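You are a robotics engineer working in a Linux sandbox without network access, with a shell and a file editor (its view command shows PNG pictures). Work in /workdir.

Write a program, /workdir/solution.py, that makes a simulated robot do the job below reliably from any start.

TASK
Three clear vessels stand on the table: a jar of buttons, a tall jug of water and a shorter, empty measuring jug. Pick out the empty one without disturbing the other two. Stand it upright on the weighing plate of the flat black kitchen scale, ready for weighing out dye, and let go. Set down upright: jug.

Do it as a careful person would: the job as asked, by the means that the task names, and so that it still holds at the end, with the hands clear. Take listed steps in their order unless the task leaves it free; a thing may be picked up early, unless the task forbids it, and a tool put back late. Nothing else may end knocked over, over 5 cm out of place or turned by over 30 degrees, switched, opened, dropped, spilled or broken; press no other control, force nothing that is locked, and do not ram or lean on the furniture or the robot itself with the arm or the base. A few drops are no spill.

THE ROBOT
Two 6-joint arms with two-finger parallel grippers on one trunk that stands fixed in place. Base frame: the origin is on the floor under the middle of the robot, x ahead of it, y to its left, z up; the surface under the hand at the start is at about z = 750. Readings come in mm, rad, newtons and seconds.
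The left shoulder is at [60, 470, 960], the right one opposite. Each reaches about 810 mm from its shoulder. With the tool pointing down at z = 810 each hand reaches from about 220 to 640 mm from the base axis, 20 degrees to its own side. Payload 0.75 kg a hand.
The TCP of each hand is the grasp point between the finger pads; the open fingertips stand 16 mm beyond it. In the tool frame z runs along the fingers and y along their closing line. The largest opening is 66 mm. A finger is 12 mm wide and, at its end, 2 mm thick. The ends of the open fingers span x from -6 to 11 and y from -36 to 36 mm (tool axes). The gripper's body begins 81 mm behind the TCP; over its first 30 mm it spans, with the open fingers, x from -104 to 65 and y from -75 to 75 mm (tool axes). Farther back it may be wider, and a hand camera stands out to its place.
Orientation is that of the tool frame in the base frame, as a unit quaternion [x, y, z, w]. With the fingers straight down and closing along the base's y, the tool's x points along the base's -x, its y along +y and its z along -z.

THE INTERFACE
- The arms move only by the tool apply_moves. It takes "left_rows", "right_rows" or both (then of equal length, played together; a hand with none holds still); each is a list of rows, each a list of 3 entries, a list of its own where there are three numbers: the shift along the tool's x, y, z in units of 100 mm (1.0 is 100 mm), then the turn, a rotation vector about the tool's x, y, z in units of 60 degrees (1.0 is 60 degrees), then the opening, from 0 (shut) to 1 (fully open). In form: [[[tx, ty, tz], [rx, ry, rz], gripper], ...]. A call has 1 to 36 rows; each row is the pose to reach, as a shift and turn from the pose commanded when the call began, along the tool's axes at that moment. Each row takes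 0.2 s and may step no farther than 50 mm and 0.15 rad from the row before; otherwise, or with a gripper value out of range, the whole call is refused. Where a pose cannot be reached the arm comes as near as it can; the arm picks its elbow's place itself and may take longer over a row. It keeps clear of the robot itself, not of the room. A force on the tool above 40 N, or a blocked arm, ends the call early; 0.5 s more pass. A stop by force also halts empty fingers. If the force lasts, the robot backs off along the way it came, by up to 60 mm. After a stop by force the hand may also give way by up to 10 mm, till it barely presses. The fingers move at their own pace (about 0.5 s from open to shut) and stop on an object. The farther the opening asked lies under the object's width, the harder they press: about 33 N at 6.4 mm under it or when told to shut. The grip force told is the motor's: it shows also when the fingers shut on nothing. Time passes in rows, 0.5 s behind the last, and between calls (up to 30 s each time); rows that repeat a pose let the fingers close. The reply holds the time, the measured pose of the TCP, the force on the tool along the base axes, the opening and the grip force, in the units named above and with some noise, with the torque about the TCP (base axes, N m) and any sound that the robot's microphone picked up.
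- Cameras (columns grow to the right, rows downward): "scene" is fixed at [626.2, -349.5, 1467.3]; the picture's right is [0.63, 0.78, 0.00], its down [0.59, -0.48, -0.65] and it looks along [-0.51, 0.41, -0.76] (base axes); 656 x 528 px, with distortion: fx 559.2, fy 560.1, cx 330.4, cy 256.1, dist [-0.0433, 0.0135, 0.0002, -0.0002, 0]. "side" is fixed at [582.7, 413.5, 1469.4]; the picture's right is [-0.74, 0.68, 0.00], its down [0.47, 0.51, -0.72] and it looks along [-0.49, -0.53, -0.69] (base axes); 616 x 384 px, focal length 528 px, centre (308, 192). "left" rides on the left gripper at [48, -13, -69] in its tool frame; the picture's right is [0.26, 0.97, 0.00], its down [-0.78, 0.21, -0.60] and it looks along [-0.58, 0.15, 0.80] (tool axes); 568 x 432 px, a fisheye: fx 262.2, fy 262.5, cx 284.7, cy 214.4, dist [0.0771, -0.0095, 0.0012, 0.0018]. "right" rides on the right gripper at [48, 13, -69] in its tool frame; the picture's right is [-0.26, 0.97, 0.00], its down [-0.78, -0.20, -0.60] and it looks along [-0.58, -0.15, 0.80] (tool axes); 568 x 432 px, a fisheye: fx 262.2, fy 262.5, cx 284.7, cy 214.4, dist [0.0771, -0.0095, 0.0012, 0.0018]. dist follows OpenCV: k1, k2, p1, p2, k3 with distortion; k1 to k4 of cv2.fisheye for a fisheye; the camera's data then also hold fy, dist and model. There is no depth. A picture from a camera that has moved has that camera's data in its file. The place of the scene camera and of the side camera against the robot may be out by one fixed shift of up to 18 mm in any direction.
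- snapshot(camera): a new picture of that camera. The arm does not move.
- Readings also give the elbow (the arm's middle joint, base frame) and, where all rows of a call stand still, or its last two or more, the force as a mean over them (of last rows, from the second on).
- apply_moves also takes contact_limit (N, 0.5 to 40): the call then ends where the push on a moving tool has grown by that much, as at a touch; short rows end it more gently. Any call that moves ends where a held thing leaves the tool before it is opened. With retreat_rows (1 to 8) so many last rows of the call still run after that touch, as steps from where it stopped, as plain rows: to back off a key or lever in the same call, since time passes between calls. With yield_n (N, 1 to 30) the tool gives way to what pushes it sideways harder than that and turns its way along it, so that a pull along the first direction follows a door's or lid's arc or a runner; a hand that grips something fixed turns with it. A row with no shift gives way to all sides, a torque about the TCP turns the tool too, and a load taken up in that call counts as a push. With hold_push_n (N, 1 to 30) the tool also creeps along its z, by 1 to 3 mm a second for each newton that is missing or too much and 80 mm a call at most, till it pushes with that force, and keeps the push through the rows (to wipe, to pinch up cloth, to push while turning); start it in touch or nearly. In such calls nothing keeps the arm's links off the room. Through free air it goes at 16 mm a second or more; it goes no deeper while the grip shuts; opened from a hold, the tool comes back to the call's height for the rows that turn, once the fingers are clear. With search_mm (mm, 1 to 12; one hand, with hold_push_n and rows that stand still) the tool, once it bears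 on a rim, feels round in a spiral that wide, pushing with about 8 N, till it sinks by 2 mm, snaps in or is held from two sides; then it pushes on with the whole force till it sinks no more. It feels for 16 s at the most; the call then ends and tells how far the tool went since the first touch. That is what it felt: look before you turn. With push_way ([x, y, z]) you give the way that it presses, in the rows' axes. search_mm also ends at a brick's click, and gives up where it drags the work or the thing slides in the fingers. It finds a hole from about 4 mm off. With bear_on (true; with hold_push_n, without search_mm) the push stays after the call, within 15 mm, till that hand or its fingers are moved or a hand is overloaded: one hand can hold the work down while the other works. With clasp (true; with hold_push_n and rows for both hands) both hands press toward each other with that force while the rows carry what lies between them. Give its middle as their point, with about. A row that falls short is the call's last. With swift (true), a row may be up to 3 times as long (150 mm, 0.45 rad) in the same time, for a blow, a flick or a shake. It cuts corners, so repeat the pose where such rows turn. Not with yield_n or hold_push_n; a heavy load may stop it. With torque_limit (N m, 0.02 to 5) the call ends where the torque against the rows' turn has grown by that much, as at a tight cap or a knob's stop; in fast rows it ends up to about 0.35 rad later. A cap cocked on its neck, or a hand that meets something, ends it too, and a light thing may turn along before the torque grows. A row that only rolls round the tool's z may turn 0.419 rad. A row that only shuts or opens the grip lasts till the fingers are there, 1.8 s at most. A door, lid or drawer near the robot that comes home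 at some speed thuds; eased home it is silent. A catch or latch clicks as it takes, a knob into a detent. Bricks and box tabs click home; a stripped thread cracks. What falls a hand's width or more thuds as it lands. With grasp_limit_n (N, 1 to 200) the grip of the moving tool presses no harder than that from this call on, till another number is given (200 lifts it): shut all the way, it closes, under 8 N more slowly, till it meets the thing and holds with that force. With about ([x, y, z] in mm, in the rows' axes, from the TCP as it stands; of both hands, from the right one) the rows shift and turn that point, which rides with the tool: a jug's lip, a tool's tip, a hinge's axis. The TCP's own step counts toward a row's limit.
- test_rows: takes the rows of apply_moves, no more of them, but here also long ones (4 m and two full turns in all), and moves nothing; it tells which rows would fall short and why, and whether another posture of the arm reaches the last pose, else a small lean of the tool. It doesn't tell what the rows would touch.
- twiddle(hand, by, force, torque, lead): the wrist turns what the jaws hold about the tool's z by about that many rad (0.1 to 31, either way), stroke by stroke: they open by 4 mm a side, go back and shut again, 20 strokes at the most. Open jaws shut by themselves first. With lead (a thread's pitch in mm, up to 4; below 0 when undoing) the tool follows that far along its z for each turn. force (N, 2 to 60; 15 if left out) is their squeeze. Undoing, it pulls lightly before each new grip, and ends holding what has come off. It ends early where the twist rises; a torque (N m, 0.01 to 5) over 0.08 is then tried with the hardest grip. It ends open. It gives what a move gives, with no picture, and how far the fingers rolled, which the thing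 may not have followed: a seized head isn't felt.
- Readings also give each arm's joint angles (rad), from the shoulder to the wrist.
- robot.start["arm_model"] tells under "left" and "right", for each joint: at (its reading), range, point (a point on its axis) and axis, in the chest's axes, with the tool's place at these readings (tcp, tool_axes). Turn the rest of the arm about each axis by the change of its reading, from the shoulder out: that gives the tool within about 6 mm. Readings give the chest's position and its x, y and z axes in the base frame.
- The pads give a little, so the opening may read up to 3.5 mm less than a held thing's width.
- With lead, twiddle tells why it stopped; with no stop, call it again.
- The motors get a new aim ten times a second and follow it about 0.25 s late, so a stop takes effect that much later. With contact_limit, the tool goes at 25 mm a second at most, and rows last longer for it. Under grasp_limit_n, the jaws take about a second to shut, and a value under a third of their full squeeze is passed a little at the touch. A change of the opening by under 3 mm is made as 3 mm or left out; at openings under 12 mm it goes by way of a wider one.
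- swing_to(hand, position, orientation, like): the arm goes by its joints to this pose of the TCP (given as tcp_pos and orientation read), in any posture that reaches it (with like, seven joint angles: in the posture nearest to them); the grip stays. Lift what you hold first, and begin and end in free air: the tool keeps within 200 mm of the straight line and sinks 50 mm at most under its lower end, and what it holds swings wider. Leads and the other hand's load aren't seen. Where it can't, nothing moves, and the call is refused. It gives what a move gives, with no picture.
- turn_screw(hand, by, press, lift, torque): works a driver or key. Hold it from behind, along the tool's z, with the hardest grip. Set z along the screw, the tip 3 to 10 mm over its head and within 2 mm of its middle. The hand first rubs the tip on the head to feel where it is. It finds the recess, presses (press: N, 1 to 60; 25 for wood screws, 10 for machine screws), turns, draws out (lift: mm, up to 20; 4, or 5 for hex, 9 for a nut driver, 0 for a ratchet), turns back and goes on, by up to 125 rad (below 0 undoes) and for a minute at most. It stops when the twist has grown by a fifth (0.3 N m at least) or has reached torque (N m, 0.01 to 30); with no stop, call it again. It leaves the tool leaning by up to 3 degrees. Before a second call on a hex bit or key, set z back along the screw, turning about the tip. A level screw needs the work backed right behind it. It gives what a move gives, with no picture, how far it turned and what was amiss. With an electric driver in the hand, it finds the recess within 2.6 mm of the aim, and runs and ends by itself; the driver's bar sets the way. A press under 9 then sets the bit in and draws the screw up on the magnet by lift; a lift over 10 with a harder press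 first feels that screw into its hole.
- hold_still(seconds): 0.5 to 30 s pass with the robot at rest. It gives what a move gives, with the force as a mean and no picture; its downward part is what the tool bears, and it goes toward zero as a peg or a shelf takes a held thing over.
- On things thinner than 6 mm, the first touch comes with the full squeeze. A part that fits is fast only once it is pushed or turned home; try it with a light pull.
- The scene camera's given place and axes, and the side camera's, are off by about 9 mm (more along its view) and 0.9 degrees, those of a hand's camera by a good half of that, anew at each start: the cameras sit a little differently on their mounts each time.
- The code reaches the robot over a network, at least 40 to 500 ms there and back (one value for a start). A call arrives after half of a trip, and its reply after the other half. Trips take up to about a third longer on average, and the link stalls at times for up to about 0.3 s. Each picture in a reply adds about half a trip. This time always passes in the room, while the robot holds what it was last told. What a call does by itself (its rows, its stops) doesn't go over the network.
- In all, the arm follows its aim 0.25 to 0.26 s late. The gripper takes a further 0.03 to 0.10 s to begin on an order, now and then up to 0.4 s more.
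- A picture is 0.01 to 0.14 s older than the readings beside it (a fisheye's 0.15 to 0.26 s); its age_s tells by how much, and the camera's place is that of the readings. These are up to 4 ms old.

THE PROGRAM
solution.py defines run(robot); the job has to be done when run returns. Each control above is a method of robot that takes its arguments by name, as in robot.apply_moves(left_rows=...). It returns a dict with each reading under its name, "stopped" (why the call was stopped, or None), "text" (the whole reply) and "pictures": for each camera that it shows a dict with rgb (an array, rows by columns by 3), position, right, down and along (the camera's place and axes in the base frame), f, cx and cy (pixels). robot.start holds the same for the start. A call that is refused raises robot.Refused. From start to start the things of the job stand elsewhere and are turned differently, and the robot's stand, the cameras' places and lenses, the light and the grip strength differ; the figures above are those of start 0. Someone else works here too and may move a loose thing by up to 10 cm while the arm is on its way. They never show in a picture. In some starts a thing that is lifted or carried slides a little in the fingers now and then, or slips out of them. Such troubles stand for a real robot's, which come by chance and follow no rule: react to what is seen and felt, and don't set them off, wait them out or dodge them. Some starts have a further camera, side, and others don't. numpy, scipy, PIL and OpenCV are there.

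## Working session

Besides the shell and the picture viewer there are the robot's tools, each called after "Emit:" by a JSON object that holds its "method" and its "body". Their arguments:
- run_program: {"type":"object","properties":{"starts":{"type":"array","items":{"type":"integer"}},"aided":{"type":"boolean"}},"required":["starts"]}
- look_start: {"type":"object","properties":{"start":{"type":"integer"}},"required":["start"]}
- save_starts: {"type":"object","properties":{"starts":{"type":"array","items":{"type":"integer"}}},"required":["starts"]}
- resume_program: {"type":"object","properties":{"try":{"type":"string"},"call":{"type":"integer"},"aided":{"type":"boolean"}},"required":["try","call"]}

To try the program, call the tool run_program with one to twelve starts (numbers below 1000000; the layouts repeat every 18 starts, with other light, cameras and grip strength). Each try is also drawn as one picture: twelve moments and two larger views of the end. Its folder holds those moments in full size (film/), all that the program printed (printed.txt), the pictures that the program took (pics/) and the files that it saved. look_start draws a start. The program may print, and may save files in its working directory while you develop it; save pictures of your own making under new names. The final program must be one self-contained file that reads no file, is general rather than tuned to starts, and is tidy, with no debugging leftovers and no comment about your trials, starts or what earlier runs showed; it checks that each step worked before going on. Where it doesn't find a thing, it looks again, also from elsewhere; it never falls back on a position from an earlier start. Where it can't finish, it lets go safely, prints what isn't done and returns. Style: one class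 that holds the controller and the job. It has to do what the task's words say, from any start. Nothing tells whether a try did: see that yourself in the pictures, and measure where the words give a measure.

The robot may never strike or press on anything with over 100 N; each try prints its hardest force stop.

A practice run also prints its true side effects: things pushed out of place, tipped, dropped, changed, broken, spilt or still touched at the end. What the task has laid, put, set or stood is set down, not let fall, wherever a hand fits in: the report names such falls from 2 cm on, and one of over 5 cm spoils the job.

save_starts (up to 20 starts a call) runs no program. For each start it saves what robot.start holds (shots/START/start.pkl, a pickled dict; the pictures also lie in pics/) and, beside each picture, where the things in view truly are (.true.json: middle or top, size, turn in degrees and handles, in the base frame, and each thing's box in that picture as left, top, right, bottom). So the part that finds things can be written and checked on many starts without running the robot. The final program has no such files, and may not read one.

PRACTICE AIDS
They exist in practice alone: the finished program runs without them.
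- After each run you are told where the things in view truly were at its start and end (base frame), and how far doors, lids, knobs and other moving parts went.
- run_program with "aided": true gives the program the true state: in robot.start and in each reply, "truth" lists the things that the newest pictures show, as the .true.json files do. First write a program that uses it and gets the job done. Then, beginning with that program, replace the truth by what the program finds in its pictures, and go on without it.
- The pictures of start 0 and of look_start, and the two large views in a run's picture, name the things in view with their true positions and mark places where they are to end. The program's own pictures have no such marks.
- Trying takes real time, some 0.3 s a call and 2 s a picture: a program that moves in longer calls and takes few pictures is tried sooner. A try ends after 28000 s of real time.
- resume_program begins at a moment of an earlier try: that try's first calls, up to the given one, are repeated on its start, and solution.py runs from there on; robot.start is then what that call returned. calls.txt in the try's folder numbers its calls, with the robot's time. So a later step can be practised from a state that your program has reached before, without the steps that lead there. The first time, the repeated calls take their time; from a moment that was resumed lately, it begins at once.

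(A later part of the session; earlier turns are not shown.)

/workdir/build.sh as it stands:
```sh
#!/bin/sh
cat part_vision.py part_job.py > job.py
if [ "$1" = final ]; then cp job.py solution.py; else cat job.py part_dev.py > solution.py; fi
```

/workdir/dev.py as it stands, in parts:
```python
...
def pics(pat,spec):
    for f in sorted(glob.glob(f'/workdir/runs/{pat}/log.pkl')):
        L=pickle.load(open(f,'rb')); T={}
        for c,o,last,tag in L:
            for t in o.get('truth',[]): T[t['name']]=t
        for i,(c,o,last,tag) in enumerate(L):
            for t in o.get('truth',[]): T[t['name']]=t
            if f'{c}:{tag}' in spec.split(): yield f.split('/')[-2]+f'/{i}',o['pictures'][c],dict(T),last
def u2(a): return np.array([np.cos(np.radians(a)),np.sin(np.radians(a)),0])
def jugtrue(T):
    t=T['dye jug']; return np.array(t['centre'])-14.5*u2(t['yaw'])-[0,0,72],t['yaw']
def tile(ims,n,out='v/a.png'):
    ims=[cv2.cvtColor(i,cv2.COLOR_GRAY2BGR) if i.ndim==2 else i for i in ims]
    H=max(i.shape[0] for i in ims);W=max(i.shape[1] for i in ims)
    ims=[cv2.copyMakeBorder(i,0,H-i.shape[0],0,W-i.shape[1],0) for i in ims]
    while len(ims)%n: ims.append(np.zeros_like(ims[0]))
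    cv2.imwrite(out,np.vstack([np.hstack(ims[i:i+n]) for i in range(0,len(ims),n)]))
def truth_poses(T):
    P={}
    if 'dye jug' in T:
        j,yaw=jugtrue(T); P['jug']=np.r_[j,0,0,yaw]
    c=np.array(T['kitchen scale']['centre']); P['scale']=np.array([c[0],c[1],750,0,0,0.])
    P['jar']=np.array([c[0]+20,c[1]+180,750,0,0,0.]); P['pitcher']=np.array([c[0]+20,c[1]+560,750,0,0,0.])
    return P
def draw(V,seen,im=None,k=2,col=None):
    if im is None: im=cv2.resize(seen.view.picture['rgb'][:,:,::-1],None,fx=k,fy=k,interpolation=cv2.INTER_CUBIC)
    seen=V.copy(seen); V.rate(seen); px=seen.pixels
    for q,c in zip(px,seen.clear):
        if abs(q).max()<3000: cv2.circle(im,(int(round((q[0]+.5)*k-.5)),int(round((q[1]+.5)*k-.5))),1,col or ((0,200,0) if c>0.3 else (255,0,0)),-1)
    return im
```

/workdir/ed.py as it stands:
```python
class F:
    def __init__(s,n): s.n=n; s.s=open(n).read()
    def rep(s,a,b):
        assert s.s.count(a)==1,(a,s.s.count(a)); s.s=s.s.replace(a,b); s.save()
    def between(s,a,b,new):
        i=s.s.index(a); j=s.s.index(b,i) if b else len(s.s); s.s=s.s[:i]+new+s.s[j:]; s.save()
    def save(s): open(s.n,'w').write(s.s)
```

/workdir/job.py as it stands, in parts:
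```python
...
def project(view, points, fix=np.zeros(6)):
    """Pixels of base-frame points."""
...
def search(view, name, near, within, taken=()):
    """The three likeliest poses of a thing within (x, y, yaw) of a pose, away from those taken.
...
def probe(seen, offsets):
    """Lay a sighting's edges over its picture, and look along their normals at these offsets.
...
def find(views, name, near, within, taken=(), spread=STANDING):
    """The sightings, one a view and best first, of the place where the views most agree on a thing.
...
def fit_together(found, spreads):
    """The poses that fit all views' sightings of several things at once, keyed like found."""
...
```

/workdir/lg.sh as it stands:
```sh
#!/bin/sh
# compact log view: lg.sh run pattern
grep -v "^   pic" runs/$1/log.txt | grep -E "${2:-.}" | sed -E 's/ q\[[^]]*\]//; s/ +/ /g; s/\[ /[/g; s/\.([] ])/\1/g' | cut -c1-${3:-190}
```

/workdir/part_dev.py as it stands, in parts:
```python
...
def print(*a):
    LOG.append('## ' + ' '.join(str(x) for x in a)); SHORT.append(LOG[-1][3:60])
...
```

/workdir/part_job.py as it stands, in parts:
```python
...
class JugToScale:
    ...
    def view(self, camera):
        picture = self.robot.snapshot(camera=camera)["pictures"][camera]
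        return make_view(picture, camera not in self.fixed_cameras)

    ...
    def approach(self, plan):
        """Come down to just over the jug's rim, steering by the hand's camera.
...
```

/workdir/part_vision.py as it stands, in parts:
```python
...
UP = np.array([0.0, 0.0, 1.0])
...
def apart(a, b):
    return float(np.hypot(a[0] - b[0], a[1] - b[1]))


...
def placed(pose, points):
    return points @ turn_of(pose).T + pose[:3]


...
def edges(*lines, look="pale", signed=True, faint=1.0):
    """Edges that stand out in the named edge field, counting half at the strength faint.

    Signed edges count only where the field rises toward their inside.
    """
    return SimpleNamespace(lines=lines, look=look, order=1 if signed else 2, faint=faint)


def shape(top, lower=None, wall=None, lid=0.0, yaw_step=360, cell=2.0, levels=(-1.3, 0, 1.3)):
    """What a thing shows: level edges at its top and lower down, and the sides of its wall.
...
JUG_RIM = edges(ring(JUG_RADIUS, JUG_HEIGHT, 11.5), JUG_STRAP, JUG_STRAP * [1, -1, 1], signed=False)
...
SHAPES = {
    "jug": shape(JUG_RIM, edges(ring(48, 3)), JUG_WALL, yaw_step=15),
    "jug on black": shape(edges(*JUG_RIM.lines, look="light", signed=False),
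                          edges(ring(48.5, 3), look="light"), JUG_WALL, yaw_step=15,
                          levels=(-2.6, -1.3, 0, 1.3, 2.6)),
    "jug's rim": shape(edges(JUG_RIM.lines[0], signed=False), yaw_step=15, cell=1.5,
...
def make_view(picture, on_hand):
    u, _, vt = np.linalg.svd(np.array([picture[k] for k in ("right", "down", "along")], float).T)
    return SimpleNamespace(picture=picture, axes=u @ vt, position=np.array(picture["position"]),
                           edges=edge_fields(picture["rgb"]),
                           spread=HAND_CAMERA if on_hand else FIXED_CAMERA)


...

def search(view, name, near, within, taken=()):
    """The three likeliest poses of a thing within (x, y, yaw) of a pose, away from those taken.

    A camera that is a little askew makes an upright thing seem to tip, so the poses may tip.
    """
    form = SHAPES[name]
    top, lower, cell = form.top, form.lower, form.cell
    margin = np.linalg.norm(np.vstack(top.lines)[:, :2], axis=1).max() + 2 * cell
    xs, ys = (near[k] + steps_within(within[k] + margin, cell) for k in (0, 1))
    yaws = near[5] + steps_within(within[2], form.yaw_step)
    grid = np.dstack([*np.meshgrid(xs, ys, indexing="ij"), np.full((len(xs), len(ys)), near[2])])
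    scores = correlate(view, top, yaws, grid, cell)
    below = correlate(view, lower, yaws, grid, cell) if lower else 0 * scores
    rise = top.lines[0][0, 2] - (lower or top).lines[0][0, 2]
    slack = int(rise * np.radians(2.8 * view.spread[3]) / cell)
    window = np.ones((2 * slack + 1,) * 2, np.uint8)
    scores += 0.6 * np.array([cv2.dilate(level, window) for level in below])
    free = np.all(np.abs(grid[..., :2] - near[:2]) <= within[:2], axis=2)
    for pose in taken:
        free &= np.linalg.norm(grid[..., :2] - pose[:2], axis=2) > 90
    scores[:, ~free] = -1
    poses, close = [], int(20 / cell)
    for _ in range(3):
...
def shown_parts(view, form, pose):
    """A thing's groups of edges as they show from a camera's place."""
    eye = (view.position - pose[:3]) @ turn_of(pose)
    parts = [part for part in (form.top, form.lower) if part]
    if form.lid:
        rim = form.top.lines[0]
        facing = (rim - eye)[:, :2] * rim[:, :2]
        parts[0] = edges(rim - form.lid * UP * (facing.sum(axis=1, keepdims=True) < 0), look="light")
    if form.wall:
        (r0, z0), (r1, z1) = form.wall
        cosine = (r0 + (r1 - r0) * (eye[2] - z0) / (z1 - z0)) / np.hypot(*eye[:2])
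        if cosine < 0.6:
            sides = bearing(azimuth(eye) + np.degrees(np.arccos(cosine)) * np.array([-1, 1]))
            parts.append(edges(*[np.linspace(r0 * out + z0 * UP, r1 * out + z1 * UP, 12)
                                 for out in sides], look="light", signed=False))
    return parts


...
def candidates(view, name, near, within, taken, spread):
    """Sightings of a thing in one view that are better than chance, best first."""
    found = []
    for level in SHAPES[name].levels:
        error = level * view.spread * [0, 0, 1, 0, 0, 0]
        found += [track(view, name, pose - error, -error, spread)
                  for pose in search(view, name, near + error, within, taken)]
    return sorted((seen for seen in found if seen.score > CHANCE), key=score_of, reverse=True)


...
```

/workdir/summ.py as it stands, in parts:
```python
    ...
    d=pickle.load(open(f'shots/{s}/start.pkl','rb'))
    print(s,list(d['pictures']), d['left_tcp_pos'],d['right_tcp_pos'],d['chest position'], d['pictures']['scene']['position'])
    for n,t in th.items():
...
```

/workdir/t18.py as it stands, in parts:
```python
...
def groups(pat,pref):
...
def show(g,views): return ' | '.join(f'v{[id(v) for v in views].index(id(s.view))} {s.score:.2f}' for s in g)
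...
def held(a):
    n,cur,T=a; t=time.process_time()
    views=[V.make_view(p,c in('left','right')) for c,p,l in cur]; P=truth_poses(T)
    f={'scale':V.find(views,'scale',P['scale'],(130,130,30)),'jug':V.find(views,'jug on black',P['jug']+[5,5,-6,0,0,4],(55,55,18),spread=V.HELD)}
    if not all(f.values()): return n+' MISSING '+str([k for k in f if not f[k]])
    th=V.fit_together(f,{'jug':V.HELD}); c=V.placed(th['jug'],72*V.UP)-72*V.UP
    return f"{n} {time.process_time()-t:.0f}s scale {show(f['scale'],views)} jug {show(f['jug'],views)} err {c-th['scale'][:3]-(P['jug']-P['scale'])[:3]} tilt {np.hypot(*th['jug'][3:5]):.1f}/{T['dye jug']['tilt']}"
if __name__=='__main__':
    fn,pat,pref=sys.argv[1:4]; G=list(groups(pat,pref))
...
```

View /workdir/v/a.png

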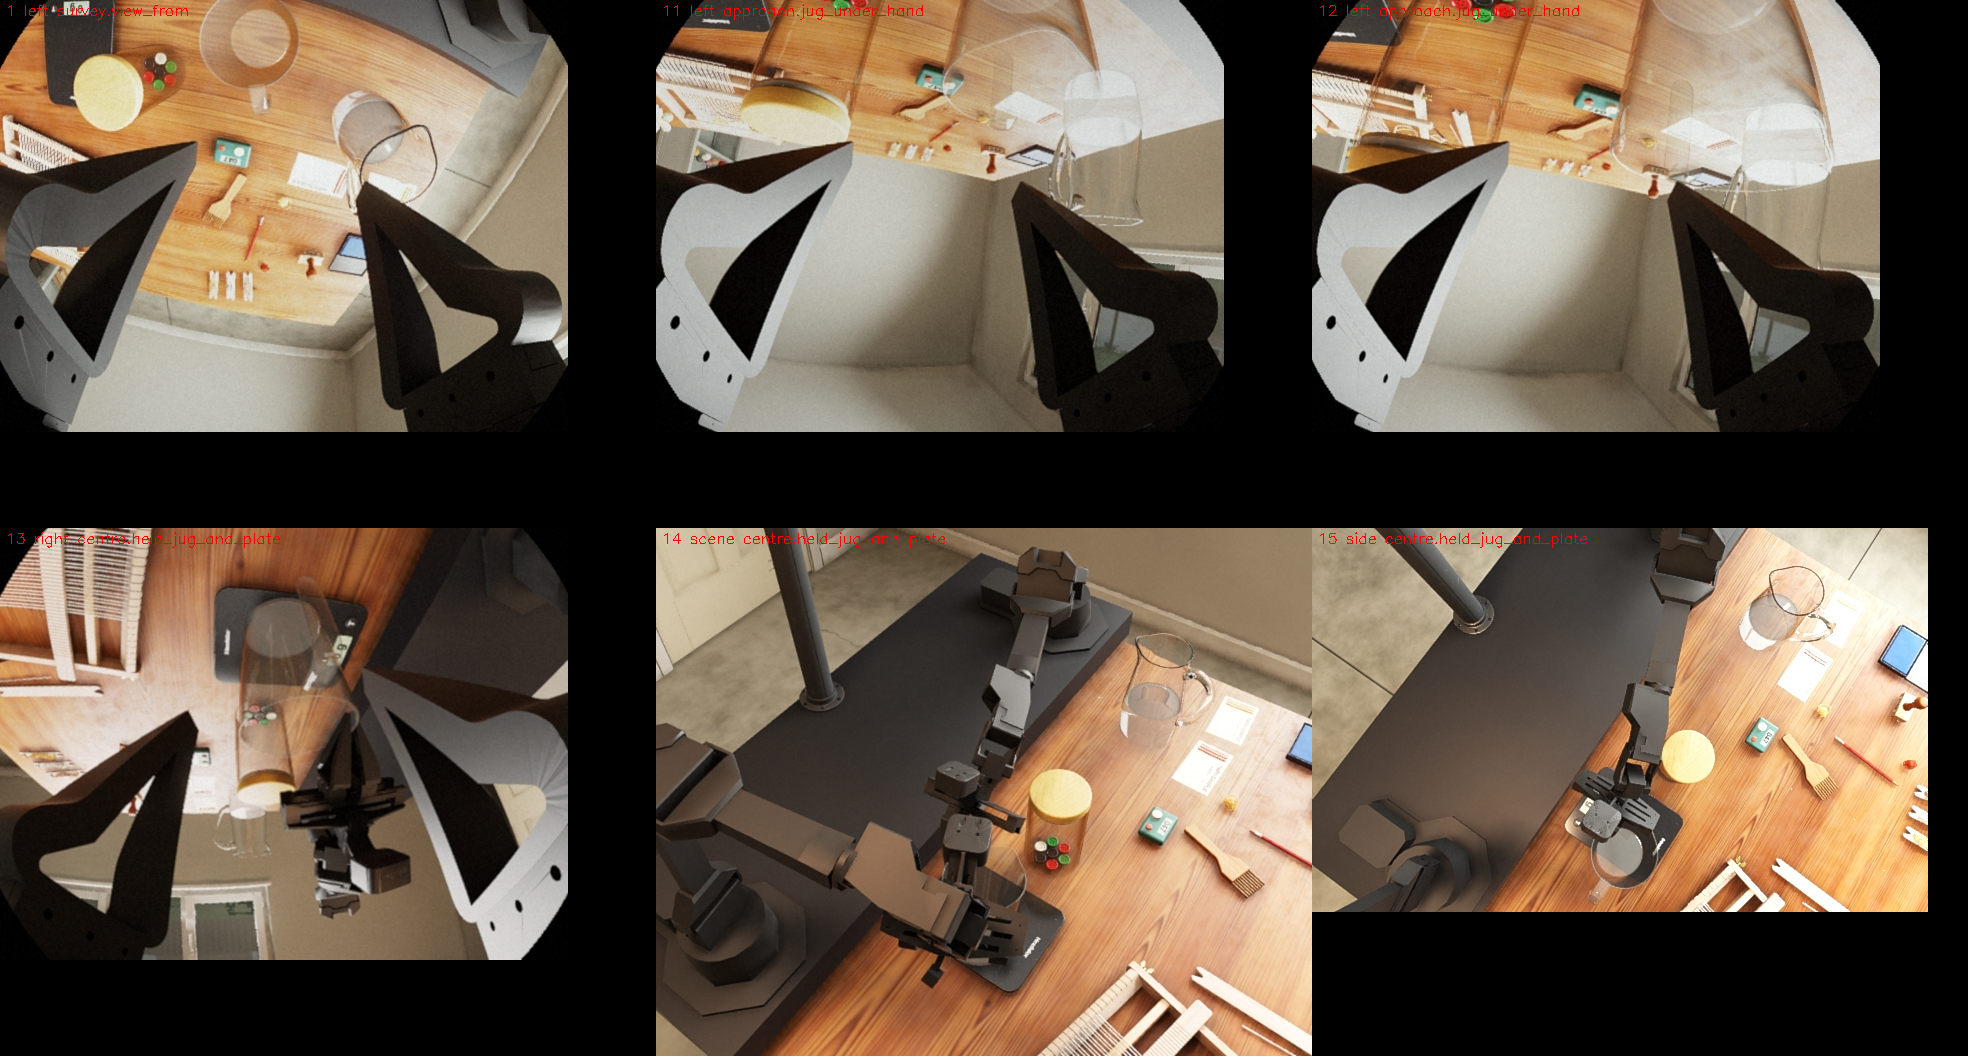

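```bash
cd /workdir && for s in 22 33; do echo == $s; ./lg.sh 007_start$s "plan_carry|rim|under|pinch|held_jug_and_plate \[|##|TRUE|stopped|reach,|find.*scale" 200 | cut -c1-250 | grep -v "v3\|v4"; done; cat > slide.py <<'E'
import re,glob,sys,numpy as np
for f in sorted(glob.glob(f'runs/{sys.argv[1]}/log.txt')):
    out=[]
    for l in open(f).read().split('\n'):
        if ('carry.reach' in l or 'pinch.set_grip' in l or 'centre.reach' in l) and 'JUG' in l:
            v=[np.array(x.split(),float) for x in re.findall(r'\[([^]]*)\]',l.split(' y')[0])]
            w=re.search(r' w([\d.]+)',l)[1]; t=re.search(r' t(\d+)',l)[1]
            out.append(('| ' if 'set_grip' in l else '')+f'{v[0][2]+v[1][2]-v[-1][2]:.0f}/{float(w):.0f}/{t}')
    print(f.split('/')[1][3:],' '.join(out[:16]))
E
python slide.py '00[67]*'
```

```text
== 22
 plan_carry [0.3s] tilt 30.0 h [30 8 -14 -36 -58 -79 -84 -89 -96] gap 22 reach 578 lift 70.0 rad 160 cost 580
 find [0.3s] jug's rim v0 0.55 [340 250 -143]
 jug_under_hand [0.3s] [338.6 253.4 748.9 0.1 -0.2 -141.2]
 find [0.3s] jug's rim 
 jug_under_hand [0.3s] None
## Setback: the jug is not seen where it stood.
 plan_carry [0.3s] tilt 35.0 h [30 8 -14 -36 -58 -77 -82 -87 -93] gap 18 reach 572 lift 70.0 rad 160 cost 607
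 find [0.3s] jug's rim 
 jug_under_hand [0.3s] None
 find [0.3s] jug's rim 
 jug_under_hand [0.3s] None
67.5 l pinch n10 [370 200 875] e[0.5 0.6 0.2] r[0 -0 -0.1] F[0 -3 6] w65.9 g0.0 JUG [337.9 250.5 750 ] y-139 t0 
68.6 l pinch.reach n2 [370 200 875] e[0.5 0.8 -0.6] r[0 -0 -0.1] F[-1 -1 6] w65.9 g0.1 JUG [337.9 250.5 750 ] y-139 t0 
70.3 l pinch.set_grip n3 [370 200 875] e[0.2 0.3 -0.1] r[0.2 0.1 0.1] F[-2 1 6] w5.0 g32.8 JUG [341.1 246.3 752 ] y-140 t2 
 find [0.2s] scale v2 0.57 [322 -144 -1] | v0 0.56 [316 -151 -2] | v1 0.40 [308 -143 -1]
 held_jug_and_plate [1.3s] off [-6.5 -23.5 45.7] tip [-2.7 0 ]
 find [0.2s] scale v0 0.59 [312 -150 -2] | v2 0.52 [324 -143 0] | v1 0.48 [315 -144 -1]
 held_jug_and_plate [1.3s] off [8.8 -8.7 57.7] tip [0.4 1.8]
 find [0.2s] scale v0 0.59 [312 -151 -2] | v2 0.51 [323 -142 1] | v1 0.44 [301 -141 -2]
 held_jug_and_plate [1.3s] off [-8 5.8 37.9] tip [-1.3 -2.4]
 find [0.2s] scale v0 0.60 [313 -150 -2] | v2 0.53 [326 -145 -0] | v1 0.46 [312 -144 -1]
 held_jug_and_plate [1.4s] off [9.5 -7.2 53.8] tip [0.7 2.9]
## Done: the empty jug stands on the weighing plate.
TRUE JUG [333 -136.4 768 ] y98 t0 pan [338.0, -140.0, 768.0]
== 33
 plan_carry [0.3s] tilt 50.0 h [-15 -37 -54 -56 -60 -65 -70 -76 -82] gap 6 reach 568 lift 85.0 rad 170 cost 1069
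 find [0.3s] jug's rim v0 0.73 [391 220 -173]
 jug_under_hand [0.3s] [390.4 221.7 746.9 0.2 -0.2 -178.2]
 find [0.3s] jug's rim v0 0.58 [377 229 -181]
 jug_under_hand [0.3s] [377.9 226.1 747.4 0.2 -0.2 -178.2]
36.9 l pinch n9 [377 167 872] e[-5.2 3.1 6.1] r[1.3 0.1 -0.7] F[4 -5 -1] w66.0 g0.0 JUG [391.5 196.5 751 ] y-178 t1 stopped in row 8 (left hand): the force on the tool changed by as much as was asked;
38.2 l pinch.reach n3 [377 167 872] e[-2.7 0.7 8.4] r[-0.6 -0.4 0.2] F[-8 11 10] w66.0 g0.1 JUG [392.5 195.8 751 ] y-177 t1 
39.4 l pinch.reach n3 [377 167 872] e[1.1 -2.8 8.2] r[-0.3 -1 -0.4] F[-11 9 17] w66.0 g0.1 JUG [396.5 191.8 750 ] y-177 t0 
40.6 l pinch.reach n3 [377 167 872] e[1.7 -3.3 8.3] r[-0.3 -1.2 -0.5] F[-10 10 22] w66.0 g0.0 JUG [396.5 191.8 750 ] y-177 t0 
## Setback: the fingers did not get down over the rim.
 plan_carry [0.3s] tilt 40.0 h [-135 -113 -91 -69 -65 -70 -75 -80 -86] gap 14 reach 586 lift 85.0 rad 160 cost 1398
 find [0.3s] jug's rim v0 0.70 [406 195 -178]
 jug_under_hand [0.3s] [405.7 193 753.1 0.1 -0.2 -179.4]
 find [0.3s] jug's rim v0 0.64 [410 195 -176]
 jug_under_hand [0.3s] [406.6 193.7 755.2 0.1 -0.2 -179.4]
77.5 l pinch n10 [358 226 880] e[0.3 0.2 -1.3] r[0.1 0.1 -0.1] F[4 -0 5] w66.0 g0.0 JUG [396.5 191.3 750 ] y-179 t0 
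78.5 l pinch.reach n2 [358 226 880] e[-0.5 0.3 -2.1] r[0.2 0.2 -0.1] F[4 -1 5] w66.0 g0.0 JUG [396.5 191.3 750 ] y-179 t0 
80.1 l pinch.set_grip n3 [357 227 878] e[-0.8 -0.4 -1.5] r[-0.1 -0 0 ] F[2 -0 1] w7.7 g33.0 JUG [396.4 195.3 753 ] y-175 t3 
 find [0.2s] scale v0 0.63 [370 -148 3] | v2 0.61 [387 -133 0] | v1 0.54 [404 -134 1]
 held_jug_and_plate [1.2s] None
## Done: the empty jug stands on the weighing plate.
TRUE JUG [385.1 -156.7 768 ] y-129 t0 pan [388.0, -140.0, 768.0]
_start13 | 118/8/1 117/8/2 120/8/0 118/8/3 118/8/1 118/8/1 118/8/1 118/8/2 118/8/1 119/8/1 118/8/1 117/8/2
_start14 | 120/5/2 122/5/1 121/5/2 121/5/1 121/5/2 122/5/1 122/5/1 122/5/1 122/5/2 122/5/2
_start15 | 115/11/3 110/11/5 111/11/5 114/11/6 115/10/7 114/10/7 114/10/7 114/10/7 114/10/7 114/10/7 112/10/7 114/10/7 119/10/2 118/10/2
_start16 | 118/10/2 121/10/2 123/10/2 124/10/2 125/10/3 126/10/3 126/10/3 126/10/4 126/10/4 127/10/4 127/10/4 125/10/4 126/10/1 125/10/1
_start18 | 124/5/0 123/5/1 125/5/1 125/5/2 125/5/2 125/5/1 124/5/1 124/5/1 124/5/1 124/5/1 123/5/1 123/5/1 123/5/1 120/5/2
_start21 | 118/9/4 136/4/7 139/4/7 139/4/7 138/4/7 135/4/10 136/4/8 135/4/8 134/4/9 134/4/8 134/4/8 134/4/9 132/4/9 | 120/11/2 120/11/2 121/11/2
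_start22 | 123/5/2 121/5/4 124/5/1 125/5/1 123/5/2 128/4/4 129/4/3 131/4/3 132/4/2 133/4/2 133/4/2 132/4/2 132/4/2 131/4/2 132/4/1 130/4/3
_start33 | 124/8/3 126/8/2 123/8/5 117/8/9 118/8/8 111/8/9 110/8/10 108/8/10 108/8/10 109/8/8 109/8/10 107/8/11
```

```bash
cd /workdir && python - <<'E'
from ed import F
f=F('part_vision.py')
f.rep('''        parts[0] = edges(rim - form.lid * UP * (facing.sum(axis=1, keepdims=True) < 0), look="light")
''','''        parts[0] = edges(rim - form.lid * UP * (facing.sum(axis=1, keepdims=True) < 0),
                         look=form.top.look)
''')
f.rep('def search(view, name, near, within, taken=()):','def search(view, name, near, within, taken, spread):')
f.rep('np.radians(2.8 * view.spread[3])','np.radians(2.8 * np.hypot(view.spread[3], spread[3]))')
f.rep('near + error, within, taken)]','near + error, within, taken, spread)]')
E
./build.sh; cat > t21.py <<'E'
from t18 import *
rim=V.JUG_RIM.lines[0]; lv=np.linspace(-2.5,2.5,7)
V.SHAPES['A']=V.SHAPES["jug's rim"]
V.SHAPES['B']=V.shape(V.edges(rim,signed=False),wall=[(55,90),(57.8,138)],yaw_step=15,cell=1.5,levels=lv)
V.SHAPES['C']=V.shape(V.edges(rim,signed=False,faint=.5),yaw_step=15,cell=1.5,levels=lv)
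V.SHAPES['D']=V.shape(V.edges(rim,signed=False,look='light'),yaw_step=15,cell=1.5,levels=lv)
V.SHAPES['E']=V.shape(V.edges(rim,signed=False,look='light',faint=.5),wall=[(55,90),(57.8,138)],yaw_step=15,cell=1.5,levels=lv)
V.CHANCE=0
def job(a):
    name,(n,p,T,last)=a
    v=V.make_view(p,True); j=truth_poses(T)['jug']
    s=V.candidates(v,name,j,(40,40,15),(),V.STANDING)[0]
    f=[x.score for a in (20,140,260) for x in V.candidates(v,name,j+np.r_[85*u2(a),0,0,0],(40,40,15),(),V.STANDING) if V.apart(x.pose,j)>45]
    fc=np.array(last['left_tcp_pos'])-v.position; e=V.placed(s.fix,fc)-fc
    return n,s.score,(s.pose-j)[:2]-e[:2],max(f),draw(V,s,k=1),last['left_tcp_pos'][2]
if __name__=='__main__':
    J=[]
    for j in pics(sys.argv[1],'left:approach.jug_under_hand'):
        if (not J or J[-1][3]['time']!=j[3]['time']) and jugtrue(j[2])[0][2]<755: J.append(j)
    A={name:Pool(2).map(job,[(name,j) for j in J]) for name in sys.argv[2]}
    for i,j in enumerate(J): print(j[0][4:],f"z{j[3]['left_tcp_pos'][2]:.0f}",' '.join(f'{k} {R[i][1]:.2f}/{R[i][3]:.2f} {R[i][2][0]:3.0f},{R[i][2][1]:3.0f} ' for k,R in A.items()))
    tile([r[4][:240,220:] for r in A[sys.argv[2][-1]]],5)
E
python t21.py '00[67]*' BCDEA
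```

```text
start13/5 z943 B 0.64/0.38  -3,  2  C 0.69/0.52  -4,  2  D 0.60/0.44  -3,  1  E 0.63/0.39  -3,  1  A 0.65/0.49  -4,  2 
start13/11 z943 B 0.59/0.35   1, -2  C 0.68/0.46   1, -2  D 0.54/0.40   1, -1  E 0.51/0.38  -1,  1  A 0.63/0.44   1, -2 
start14/5 z945 B 0.56/0.40  -9,  6  C 0.61/0.47  -6,  3  D 0.54/0.44  -7,  8  E 0.55/0.40  -9,  6  A 0.57/0.45  -6,  3 
start15/5 z930 B 0.49/0.38   6, 21  C 0.58/0.51  13, 22  D 0.59/0.50  13, 25  E 0.55/0.42   8, 22  A 0.54/0.48  14, 22 
start16/5 z931 B 0.52/0.41  -4, -6  C 0.59/0.51  -4, -7  D 0.53/0.40  -5,  1  E 0.54/0.40  -4, -5  A 0.58/0.49  -6,  0 
start18/5 z995 B 0.62/0.36   7, -7  C 0.66/0.45   7, -7  D 0.58/0.40   6, -3  E 0.64/0.36   5, -3  A 0.61/0.41   7, -7 
start18/7 z926 B 0.61/0.35   6, -3  C 0.61/0.45   7, -3  D 0.46/0.44   7, -2  E 0.57/0.38   7, -3  A 0.56/0.43   7, -3 
start21/5 z994 B 0.54/0.40   2, -3  C 0.54/0.47   2, -2  D 0.50/0.45   2, -3  E 0.61/0.36   2, -3  A 0.49/0.44   3,  3 
start21/11 z993 B 0.54/0.40   1, -3  C 0.54/0.46   1, -2  D 0.52/0.46   2, -2  E 0.61/0.37   1, -3  A 0.50/0.43   3,  4 
start21/12 z930 B 0.50/0.37   4, -3  C 0.55/0.47   3, -4  D 0.42/0.49   2, -2  E 0.52/0.43   4,  1  A 0.49/0.44   4, -4 
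start22/5 z996 B 0.55/0.33   2, -6  C 0.61/0.50  -1, -2  D 0.54/0.49   0, -7  E 0.64/0.37   0, -8  A 0.55/0.44  -1, -1 
start22/7 z928 B 0.51/0.39  -0, -7  C 0.55/0.54  -3, -9  D 0.47/0.51  -3, -9  E 0.56/0.39  -0, -7  A 0.49/0.52  -3, -9 
start22/13 z995 B 0.47/0.35  -3,-11  C 0.53/0.51  -1, -4  D 0.47/0.65  -1, -5  E 0.57/0.39  -1, -5  A 0.46/0.44  -1, -5 
start22/14 z930 B 0.42/0.39  -2, -8  C 0.47/0.52  -5,-10  D 0.41/0.53   0, -6  E 0.47/0.44  -2, -7  A 0.44/0.48  -5,-11 
start33/5 z996 B 0.66/0.45   1, 22  C 0.71/0.56   2, 21  D 0.58/0.50   3, 24  E 0.62/0.38   1, 27  A 0.72/0.50   2, 22 
start33/7 z926 B 0.46/0.44   4, 26  C 0.58/0.52 -12, 29  D 0.47/0.43  -4, 28  E 0.47/0.45   6, 29  A 0.54/0.51 -12, 29 
start33/14 z994 B 0.65/0.43   9,  3  C 0.77/0.56   9,  2  D 0.67/0.45   9,  2  E 0.66/0.44   8,  4  A 0.70/0.52   9,  2 
start33/16 z936 B 0.59/0.39  10,  4  C 0.70/0.47  10,  2  D 0.50/0.42   9,  0  E 0.61/0.38  10,  4  A 0.64/0.46  10,  2 
```

View /workdir/v/a.png

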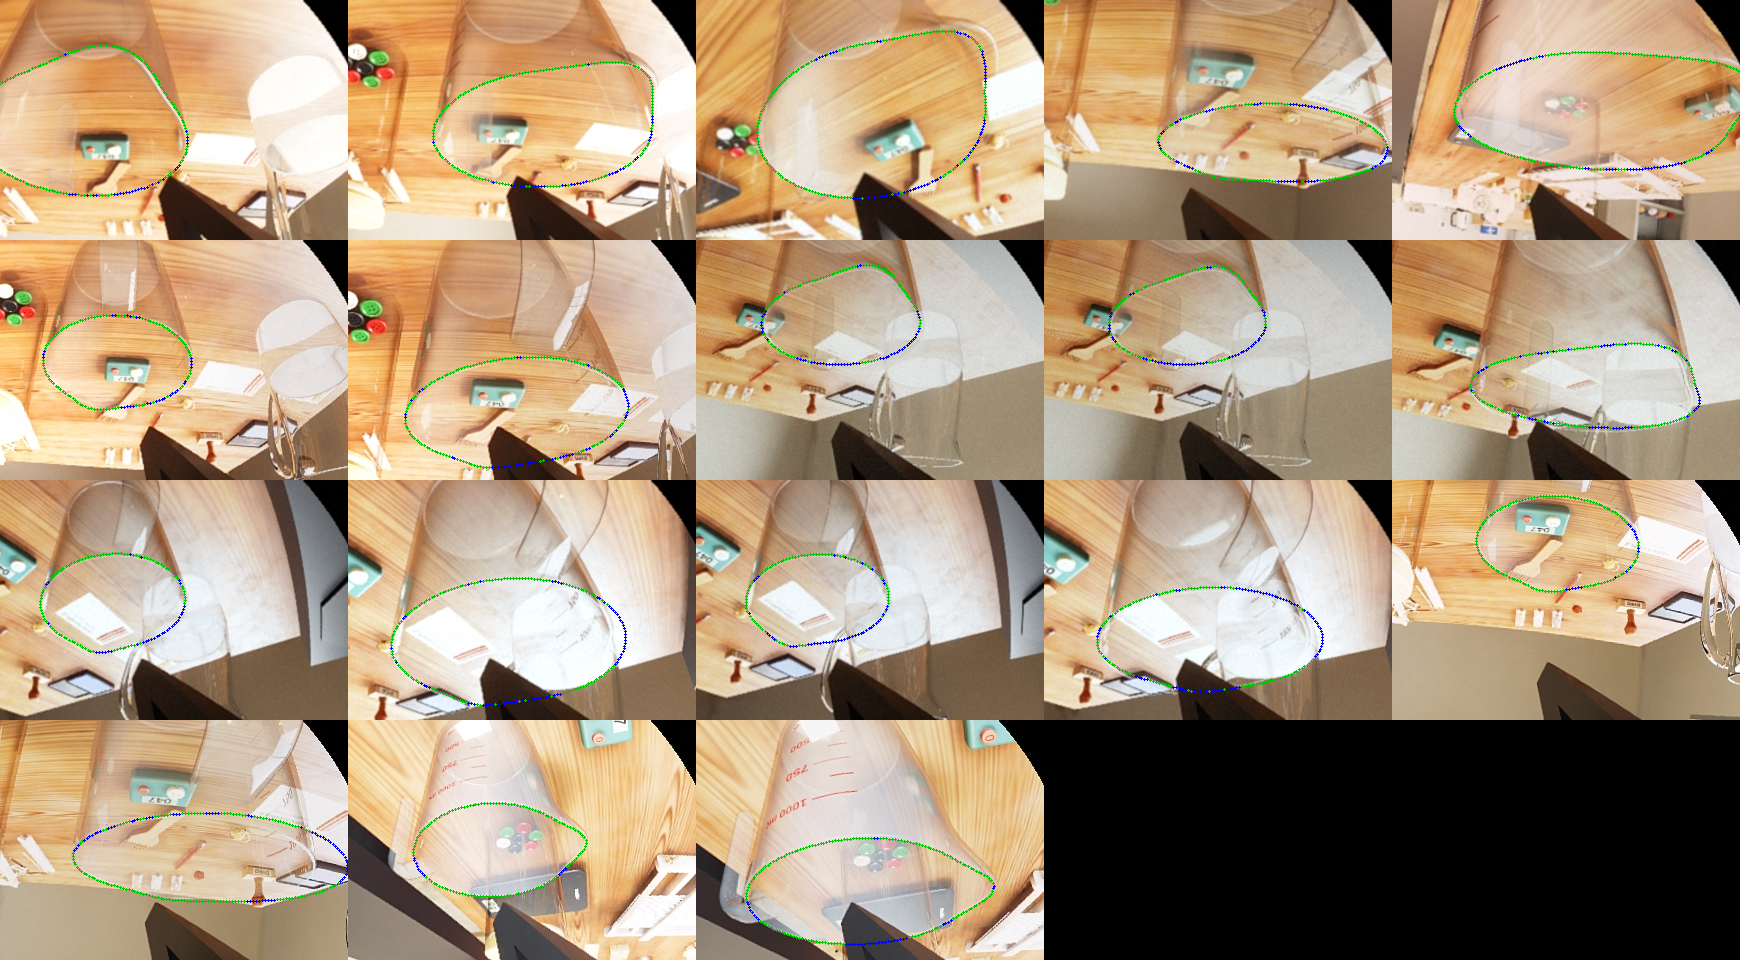

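```bash
cd /workdir && cat >> t21.py <<'E'
E
sed -i "s/^V.CHANCE=0/V.SHAPES['F']=V.shape(V.edges(rim,signed=False,faint=.6),V.edges(rim,signed=False,look='light',faint=.6),wall=[(55,90),(57.8,138)],yaw_step=15,cell=1.5,levels=lv)\nV.SHAPES['G']=V.shape(V.edges(rim,signed=False,faint=.5),wall=[(53.5,70),(57.8,138)],yaw_step=15,cell=1.5,levels=lv)\nV.CHANCE=0/" t21.py; python t21.py '00[67]*' EFG | awk '{print $1,$2,$4,$7,$8,$9,$10,$11,$12,$13}' | head -0; python t21.py '00[67]*' EFG | cut -c1-100
cat > t22.py <<'E'
from t18 import *
box=V.SHAPES['scale'].top
V.SHAPES['o0']=V.shape(box,yaw_step=6,cell=4.,levels=[0])
V.SHAPES['o15']=V.shape(box,lid=15,yaw_step=6,cell=4.,levels=[0])
def held(a):
    n,cur,T=a
    views=[V.make_view(p,c in('left','right')) for c,p,l in cur]; P=truth_poses(T)
    j=V.find(views,'jug on black',P['jug']+[5,5,-6,0,0,4],(55,55,18),spread=V.HELD); o=f'{n[4:]} t{T["dye jug"]["tilt"]} J {show(j,views)}'
    for name in ('scale','o0','o15'):
        f={'scale':V.find(views,name,P['scale'],(130,130,30)),'jug':j}
        o+=f' || {name} '+show(f['scale'],views)
        if not all(f.values()): continue
        th=V.fit_together(f,{'jug':V.HELD}); c=V.placed(th['jug'],72*V.UP)-72*V.UP
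        o+=' E'+','.join(f'{x:.0f}' for x in c-th['scale'][:3]-(P['jug']-P['scale'])[:3])+f' t{np.hypot(*th["jug"][3:5]):.0f}'
    return o.replace(' | ',' ').replace(' 0.',' .')
if __name__=='__main__':
    for r in Pool(2).imap(held,list(groups(sys.argv[1],'centre'))): print(r,flush=True)
E
python t22.py '00[567]*'
```

```text
start13/5 z943 E 0.63/0.39  -3,  1  F 0.64/0.42  -3,  2  G 0.68/0.37  -4,  2 
start13/11 z943 E 0.51/0.38  -1,  1  F 0.57/0.41   3, -0  G 0.64/0.35   1, -2 
start14/5 z945 E 0.55/0.40  -9,  6  F 0.57/0.40  -8,  7  G 0.56/0.41  -8,  5 
start15/5 z930 E 0.55/0.42   8, 22  F 0.52/0.42  10, 22  G 0.54/0.36   7, 21 
start16/5 z931 E 0.54/0.40  -4, -5  F 0.55/0.40  -4, -7  G 0.52/0.42  -4, -7 
start18/5 z995 E 0.64/0.36   5, -3  F 0.64/0.36   5, -4  G 0.68/0.38   7, -7 
start18/7 z926 E 0.57/0.38   7, -3  F 0.58/0.38   7, -3  G 0.64/0.38   6, -3 
start21/5 z994 E 0.61/0.36   2, -3  F 0.57/0.38   3, -2  G 0.58/0.40   1, -3 
start21/11 z993 E 0.61/0.37   1, -3  F 0.57/0.38   1, -3  G 0.60/0.39   1, -3 
start21/12 z930 E 0.52/0.43   4,  1  F 0.51/0.43   4, -0  G 0.56/0.40   4, -3 
start22/5 z996 E 0.64/0.37   0, -8  F 0.58/0.37   1, -4  G 0.61/0.35   4, -6 
start22/7 z928 E 0.56/0.39  -0, -7  F 0.52/0.41  -0, -7  G 0.56/0.40  -1, -7 
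start22/13 z995 E 0.57/0.39  -1, -5  F 0.53/0.39  -2, -6  G 0.57/0.36  -2, -7 
start22/14 z930 E 0.47/0.44  -2, -7  F 0.45/0.47  -1, -8  G 0.50/0.36  -2, -9 
start33/5 z996 E 0.62/0.38   1, 27  F 0.66/0.43   3, 22  G 0.65/0.43   2, 20 
start33/7 z926 E 0.47/0.45   6, 29  F 0.49/0.47   4, 27  G 0.47/0.41   4, 26 
start33/14 z994 E 0.66/0.44   8,  4  F 0.69/0.41   9,  2  G 0.67/0.41   9,  3 
start33/16 z936 E 0.61/0.38  10,  4  F 0.54/0.40  10,  2  G 0.62/0.42  10,  4 
start0/7 t7 J v1 .63 v0 .59 v2 .53 || scale v0 .65 v1 .53 v2 .42 E4,-1,4 t7 || o0 v0 .63 v1 .51 v2 .40 E5,1,4 t7 || o15 v0 .62 v1 .51 E8,-5,9 t7
start0/10 t7 J v1 .63 v0 .59 v2 .50 || scale v0 .66 v1 .52 v2 .39 E5,-2,5 t6 || o0 v0 .65 v1 .50 v2 .38 E6,-0,5 t7 || o15 v0 .62 v1 .50 E8,-7,10 t6
start3/14 t4 J v0 .58 v2 .50 || scale v0 .50 v1 .41 E7,3,6 t3 || o0 v0 .56 v1 .50 v2 .38 E9,7,2 t3 || o15 v0 .53 v1 .49 v2 .39 E6,2,4 t3
start3/17 t4 J v0 .54 v2 .49 || scale v0 .54 v1 .42 E3,-12,6 t3 || o0 v1 .52 v0 .51 v2 .39 E9,9,-2 t4 || o15 v0 .53 v2 .39 E8,5,-1 t3
start13/13 t1 J v1 .60 v0 .51 || scale v1 .52 v0 .44 v2 .43 E7,5,1 t3 || o0 v1 .47 v2 .42 E12,-0,8 t2 || o15 
start13/16 t2 J v1 .63 v0 .50 v2 .39 || scale v1 .53 v0 .46 v2 .40 E-1,16,-11 t1 || o0 v0 .50 v1 .46 v2 .41 E-4,20,-18 t1 || o15 v1 .47 v0 .45 v2 .42 E3,17,-13 t1
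start14/7 t2 J v1 .60 v0 .58 v2 .41 || scale v0 .54 v1 .50 v2 .44 E-3,3,-1 t2 || o0 v0 .48 v1 .47 v2 .44 E-1,4,2 t2 || o15 v1 .52 v0 .49 v2 .41 E1,2,-3 t1
start15/7 t7 J v1 .59 v0 .50 || scale v2 .59 v0 .57 v1 .56 E5,1,0 t5 || o0 v1 .63 v0 .54 v2 .54 E-2,-1,9 t7 || o15 v1 .73 v0 .53 v2 .52 E3,-3,1 t5
start15/10 t2 J v1 .57 v0 .54 || scale v0 .58 v1 .56 v2 .53 E9,0,1 t2 || o0 v1 .63 v0 .53 v2 .47 E0,-2,10 t2 || o15 v1 .71 v0 .52 v2 .46 E7,-3,3 t1
start16/7 t4 J v1 .66 v0 .55 || scale v0 .62 v1 .61 v2 .60 E5,0,4 t3 || o0 v0 .59 v2 .55 v1 .54 E-4,-2,8 t5 || o15 v0 .59 v2 .57 v1 .55 E-0,-5,6 t5
start16/10 t1 J v1 .63 v0 .51 || scale v1 .61 v0 .61 v2 .59 E6,-1,6 t0 || o0 v1 .59 v0 .57 v2 .54 E6,-1,6 t0 || o15 v0 .57 v1 .55 v2 .48 E10,-3,3 t2
start18/9 t1 J v0 .59 v2 .49 || scale v0 .60 v2 .60 v1 .43 E4,-4,7 t2 || o0 v0 .57 v2 .54 v1 .41 E5,-4,7 t3 || o15 v0 .56 v2 .54 v1 .39 E6,-4,9 t2
start18/12 t2 J v0 .58 v2 .52 v1 .39 || scale v2 .63 v0 .58 v1 .47 E6,1,-8 t3 || o0 v2 .59 v0 .55 v1 .41 E10,1,-8 t4 || o15 v2 .60 v0 .53 v1 .40 E12,0,-10 t4
start21/13 t9 J v2 .69 v0 .57 || scale  || o0 v0 .47 v2 .41 v1 .39 E2,6,3 t10 || o15 v0 .48 v2 .41 v1 .41 E1,3,3 t9
start22/15 t2 J v0 .61 v2 .39 || scale v2 .57 v0 .56 v1 .40 E21,-9,16 t4 || o0 v0 .53 v2 .51 v1 .45 E19,-8,14 t4 || o15 v2 .51 v0 .50 v1 .43 E19,-11,13 t4
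start22/18 t1 J v0 .53 v2 .43 v1 .40 || scale v0 .59 v2 .52 v1 .47 E-1,-11,16 t5 || o0 v0 .55 v1 .51 v2 .46 E3,-11,15 t3 || o15 v0 .51 v1 .47 v2 .46 E2,-12,13 t4
start22/21 t3 J v0 .56 v2 .42 || scale v0 .58 v2 .50 v1 .44 E3,-3,6 t3 || o0 v0 .55 v1 .48 v2 .43 E4,-3,6 t2 || o15 v0 .51 v1 .47 v2 .45 E2,-5,6 t3
start22/24 t1 J v0 .53 || scale v0 .60 v2 .53 v1 .46 E3,-1,6 t1 || o0 v0 .57 v1 .48 v2 .47 E5,-0,5 t1 || o15 v0 .52 v2 .47 v1 .46 E4,-4,6 t0
start33/18 t11 J v1 .56 v0 .51 v2 .43 || scale v0 .63 v2 .61 v1 .54 E0,-3,6 t10 || o0 v0 .59 v2 .56 v1 .52 E2,-3,7 t10 || o15 v0 .59 v2 .57 v1 .51 E2,-6,4 t9
```

```bash
cd /workdir && cat > t23.py <<'E'
from t18 import *
ims=[]
for n,cur,T in groups('00[67]*','centre'):
    if n[4:] not in sys.argv[1:]: continue
    views=[V.make_view(p,c in('left','right')) for c,p,l in cur]; P=truth_poses(T)
    f={'scale':V.find(views,'scale',P['scale'],(130,130,30)),'jug':V.find(views,'jug on black',P['jug']+[5,5,-6,0,0,4],(55,55,18),spread=V.HELD)}
    for v in views:
        im=cv2.resize(v.picture['rgb'][:,:,::-1],None,fx=2.5,fy=2.5,interpolation=cv2.INTER_CUBIC)
        for g in f.values():
            for s in g:
                if s.view is v:
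                    V.probe(q:=V.copy(s),np.array([0.])); c,_=V.probe(q,np.array([-1.,0,1]))
                    for px,cc in zip(q.pixels,c.max(1)): cv2.circle(im,tuple(np.round((px+.5)*2.5-.5).astype(int).tolist()),1,(0,220,0) if cc>.3 else (255,80,0),-1)
        c=(V.project(v,P['scale'][:3]+[0,0,70])*2.5).astype(int); ims.append(cv2.getRectSubPix(im,(560,500),tuple(map(float,c))))
tile(ims,3)
E
python t23.py start22/15 start13/16
```

```text
(no output)
```

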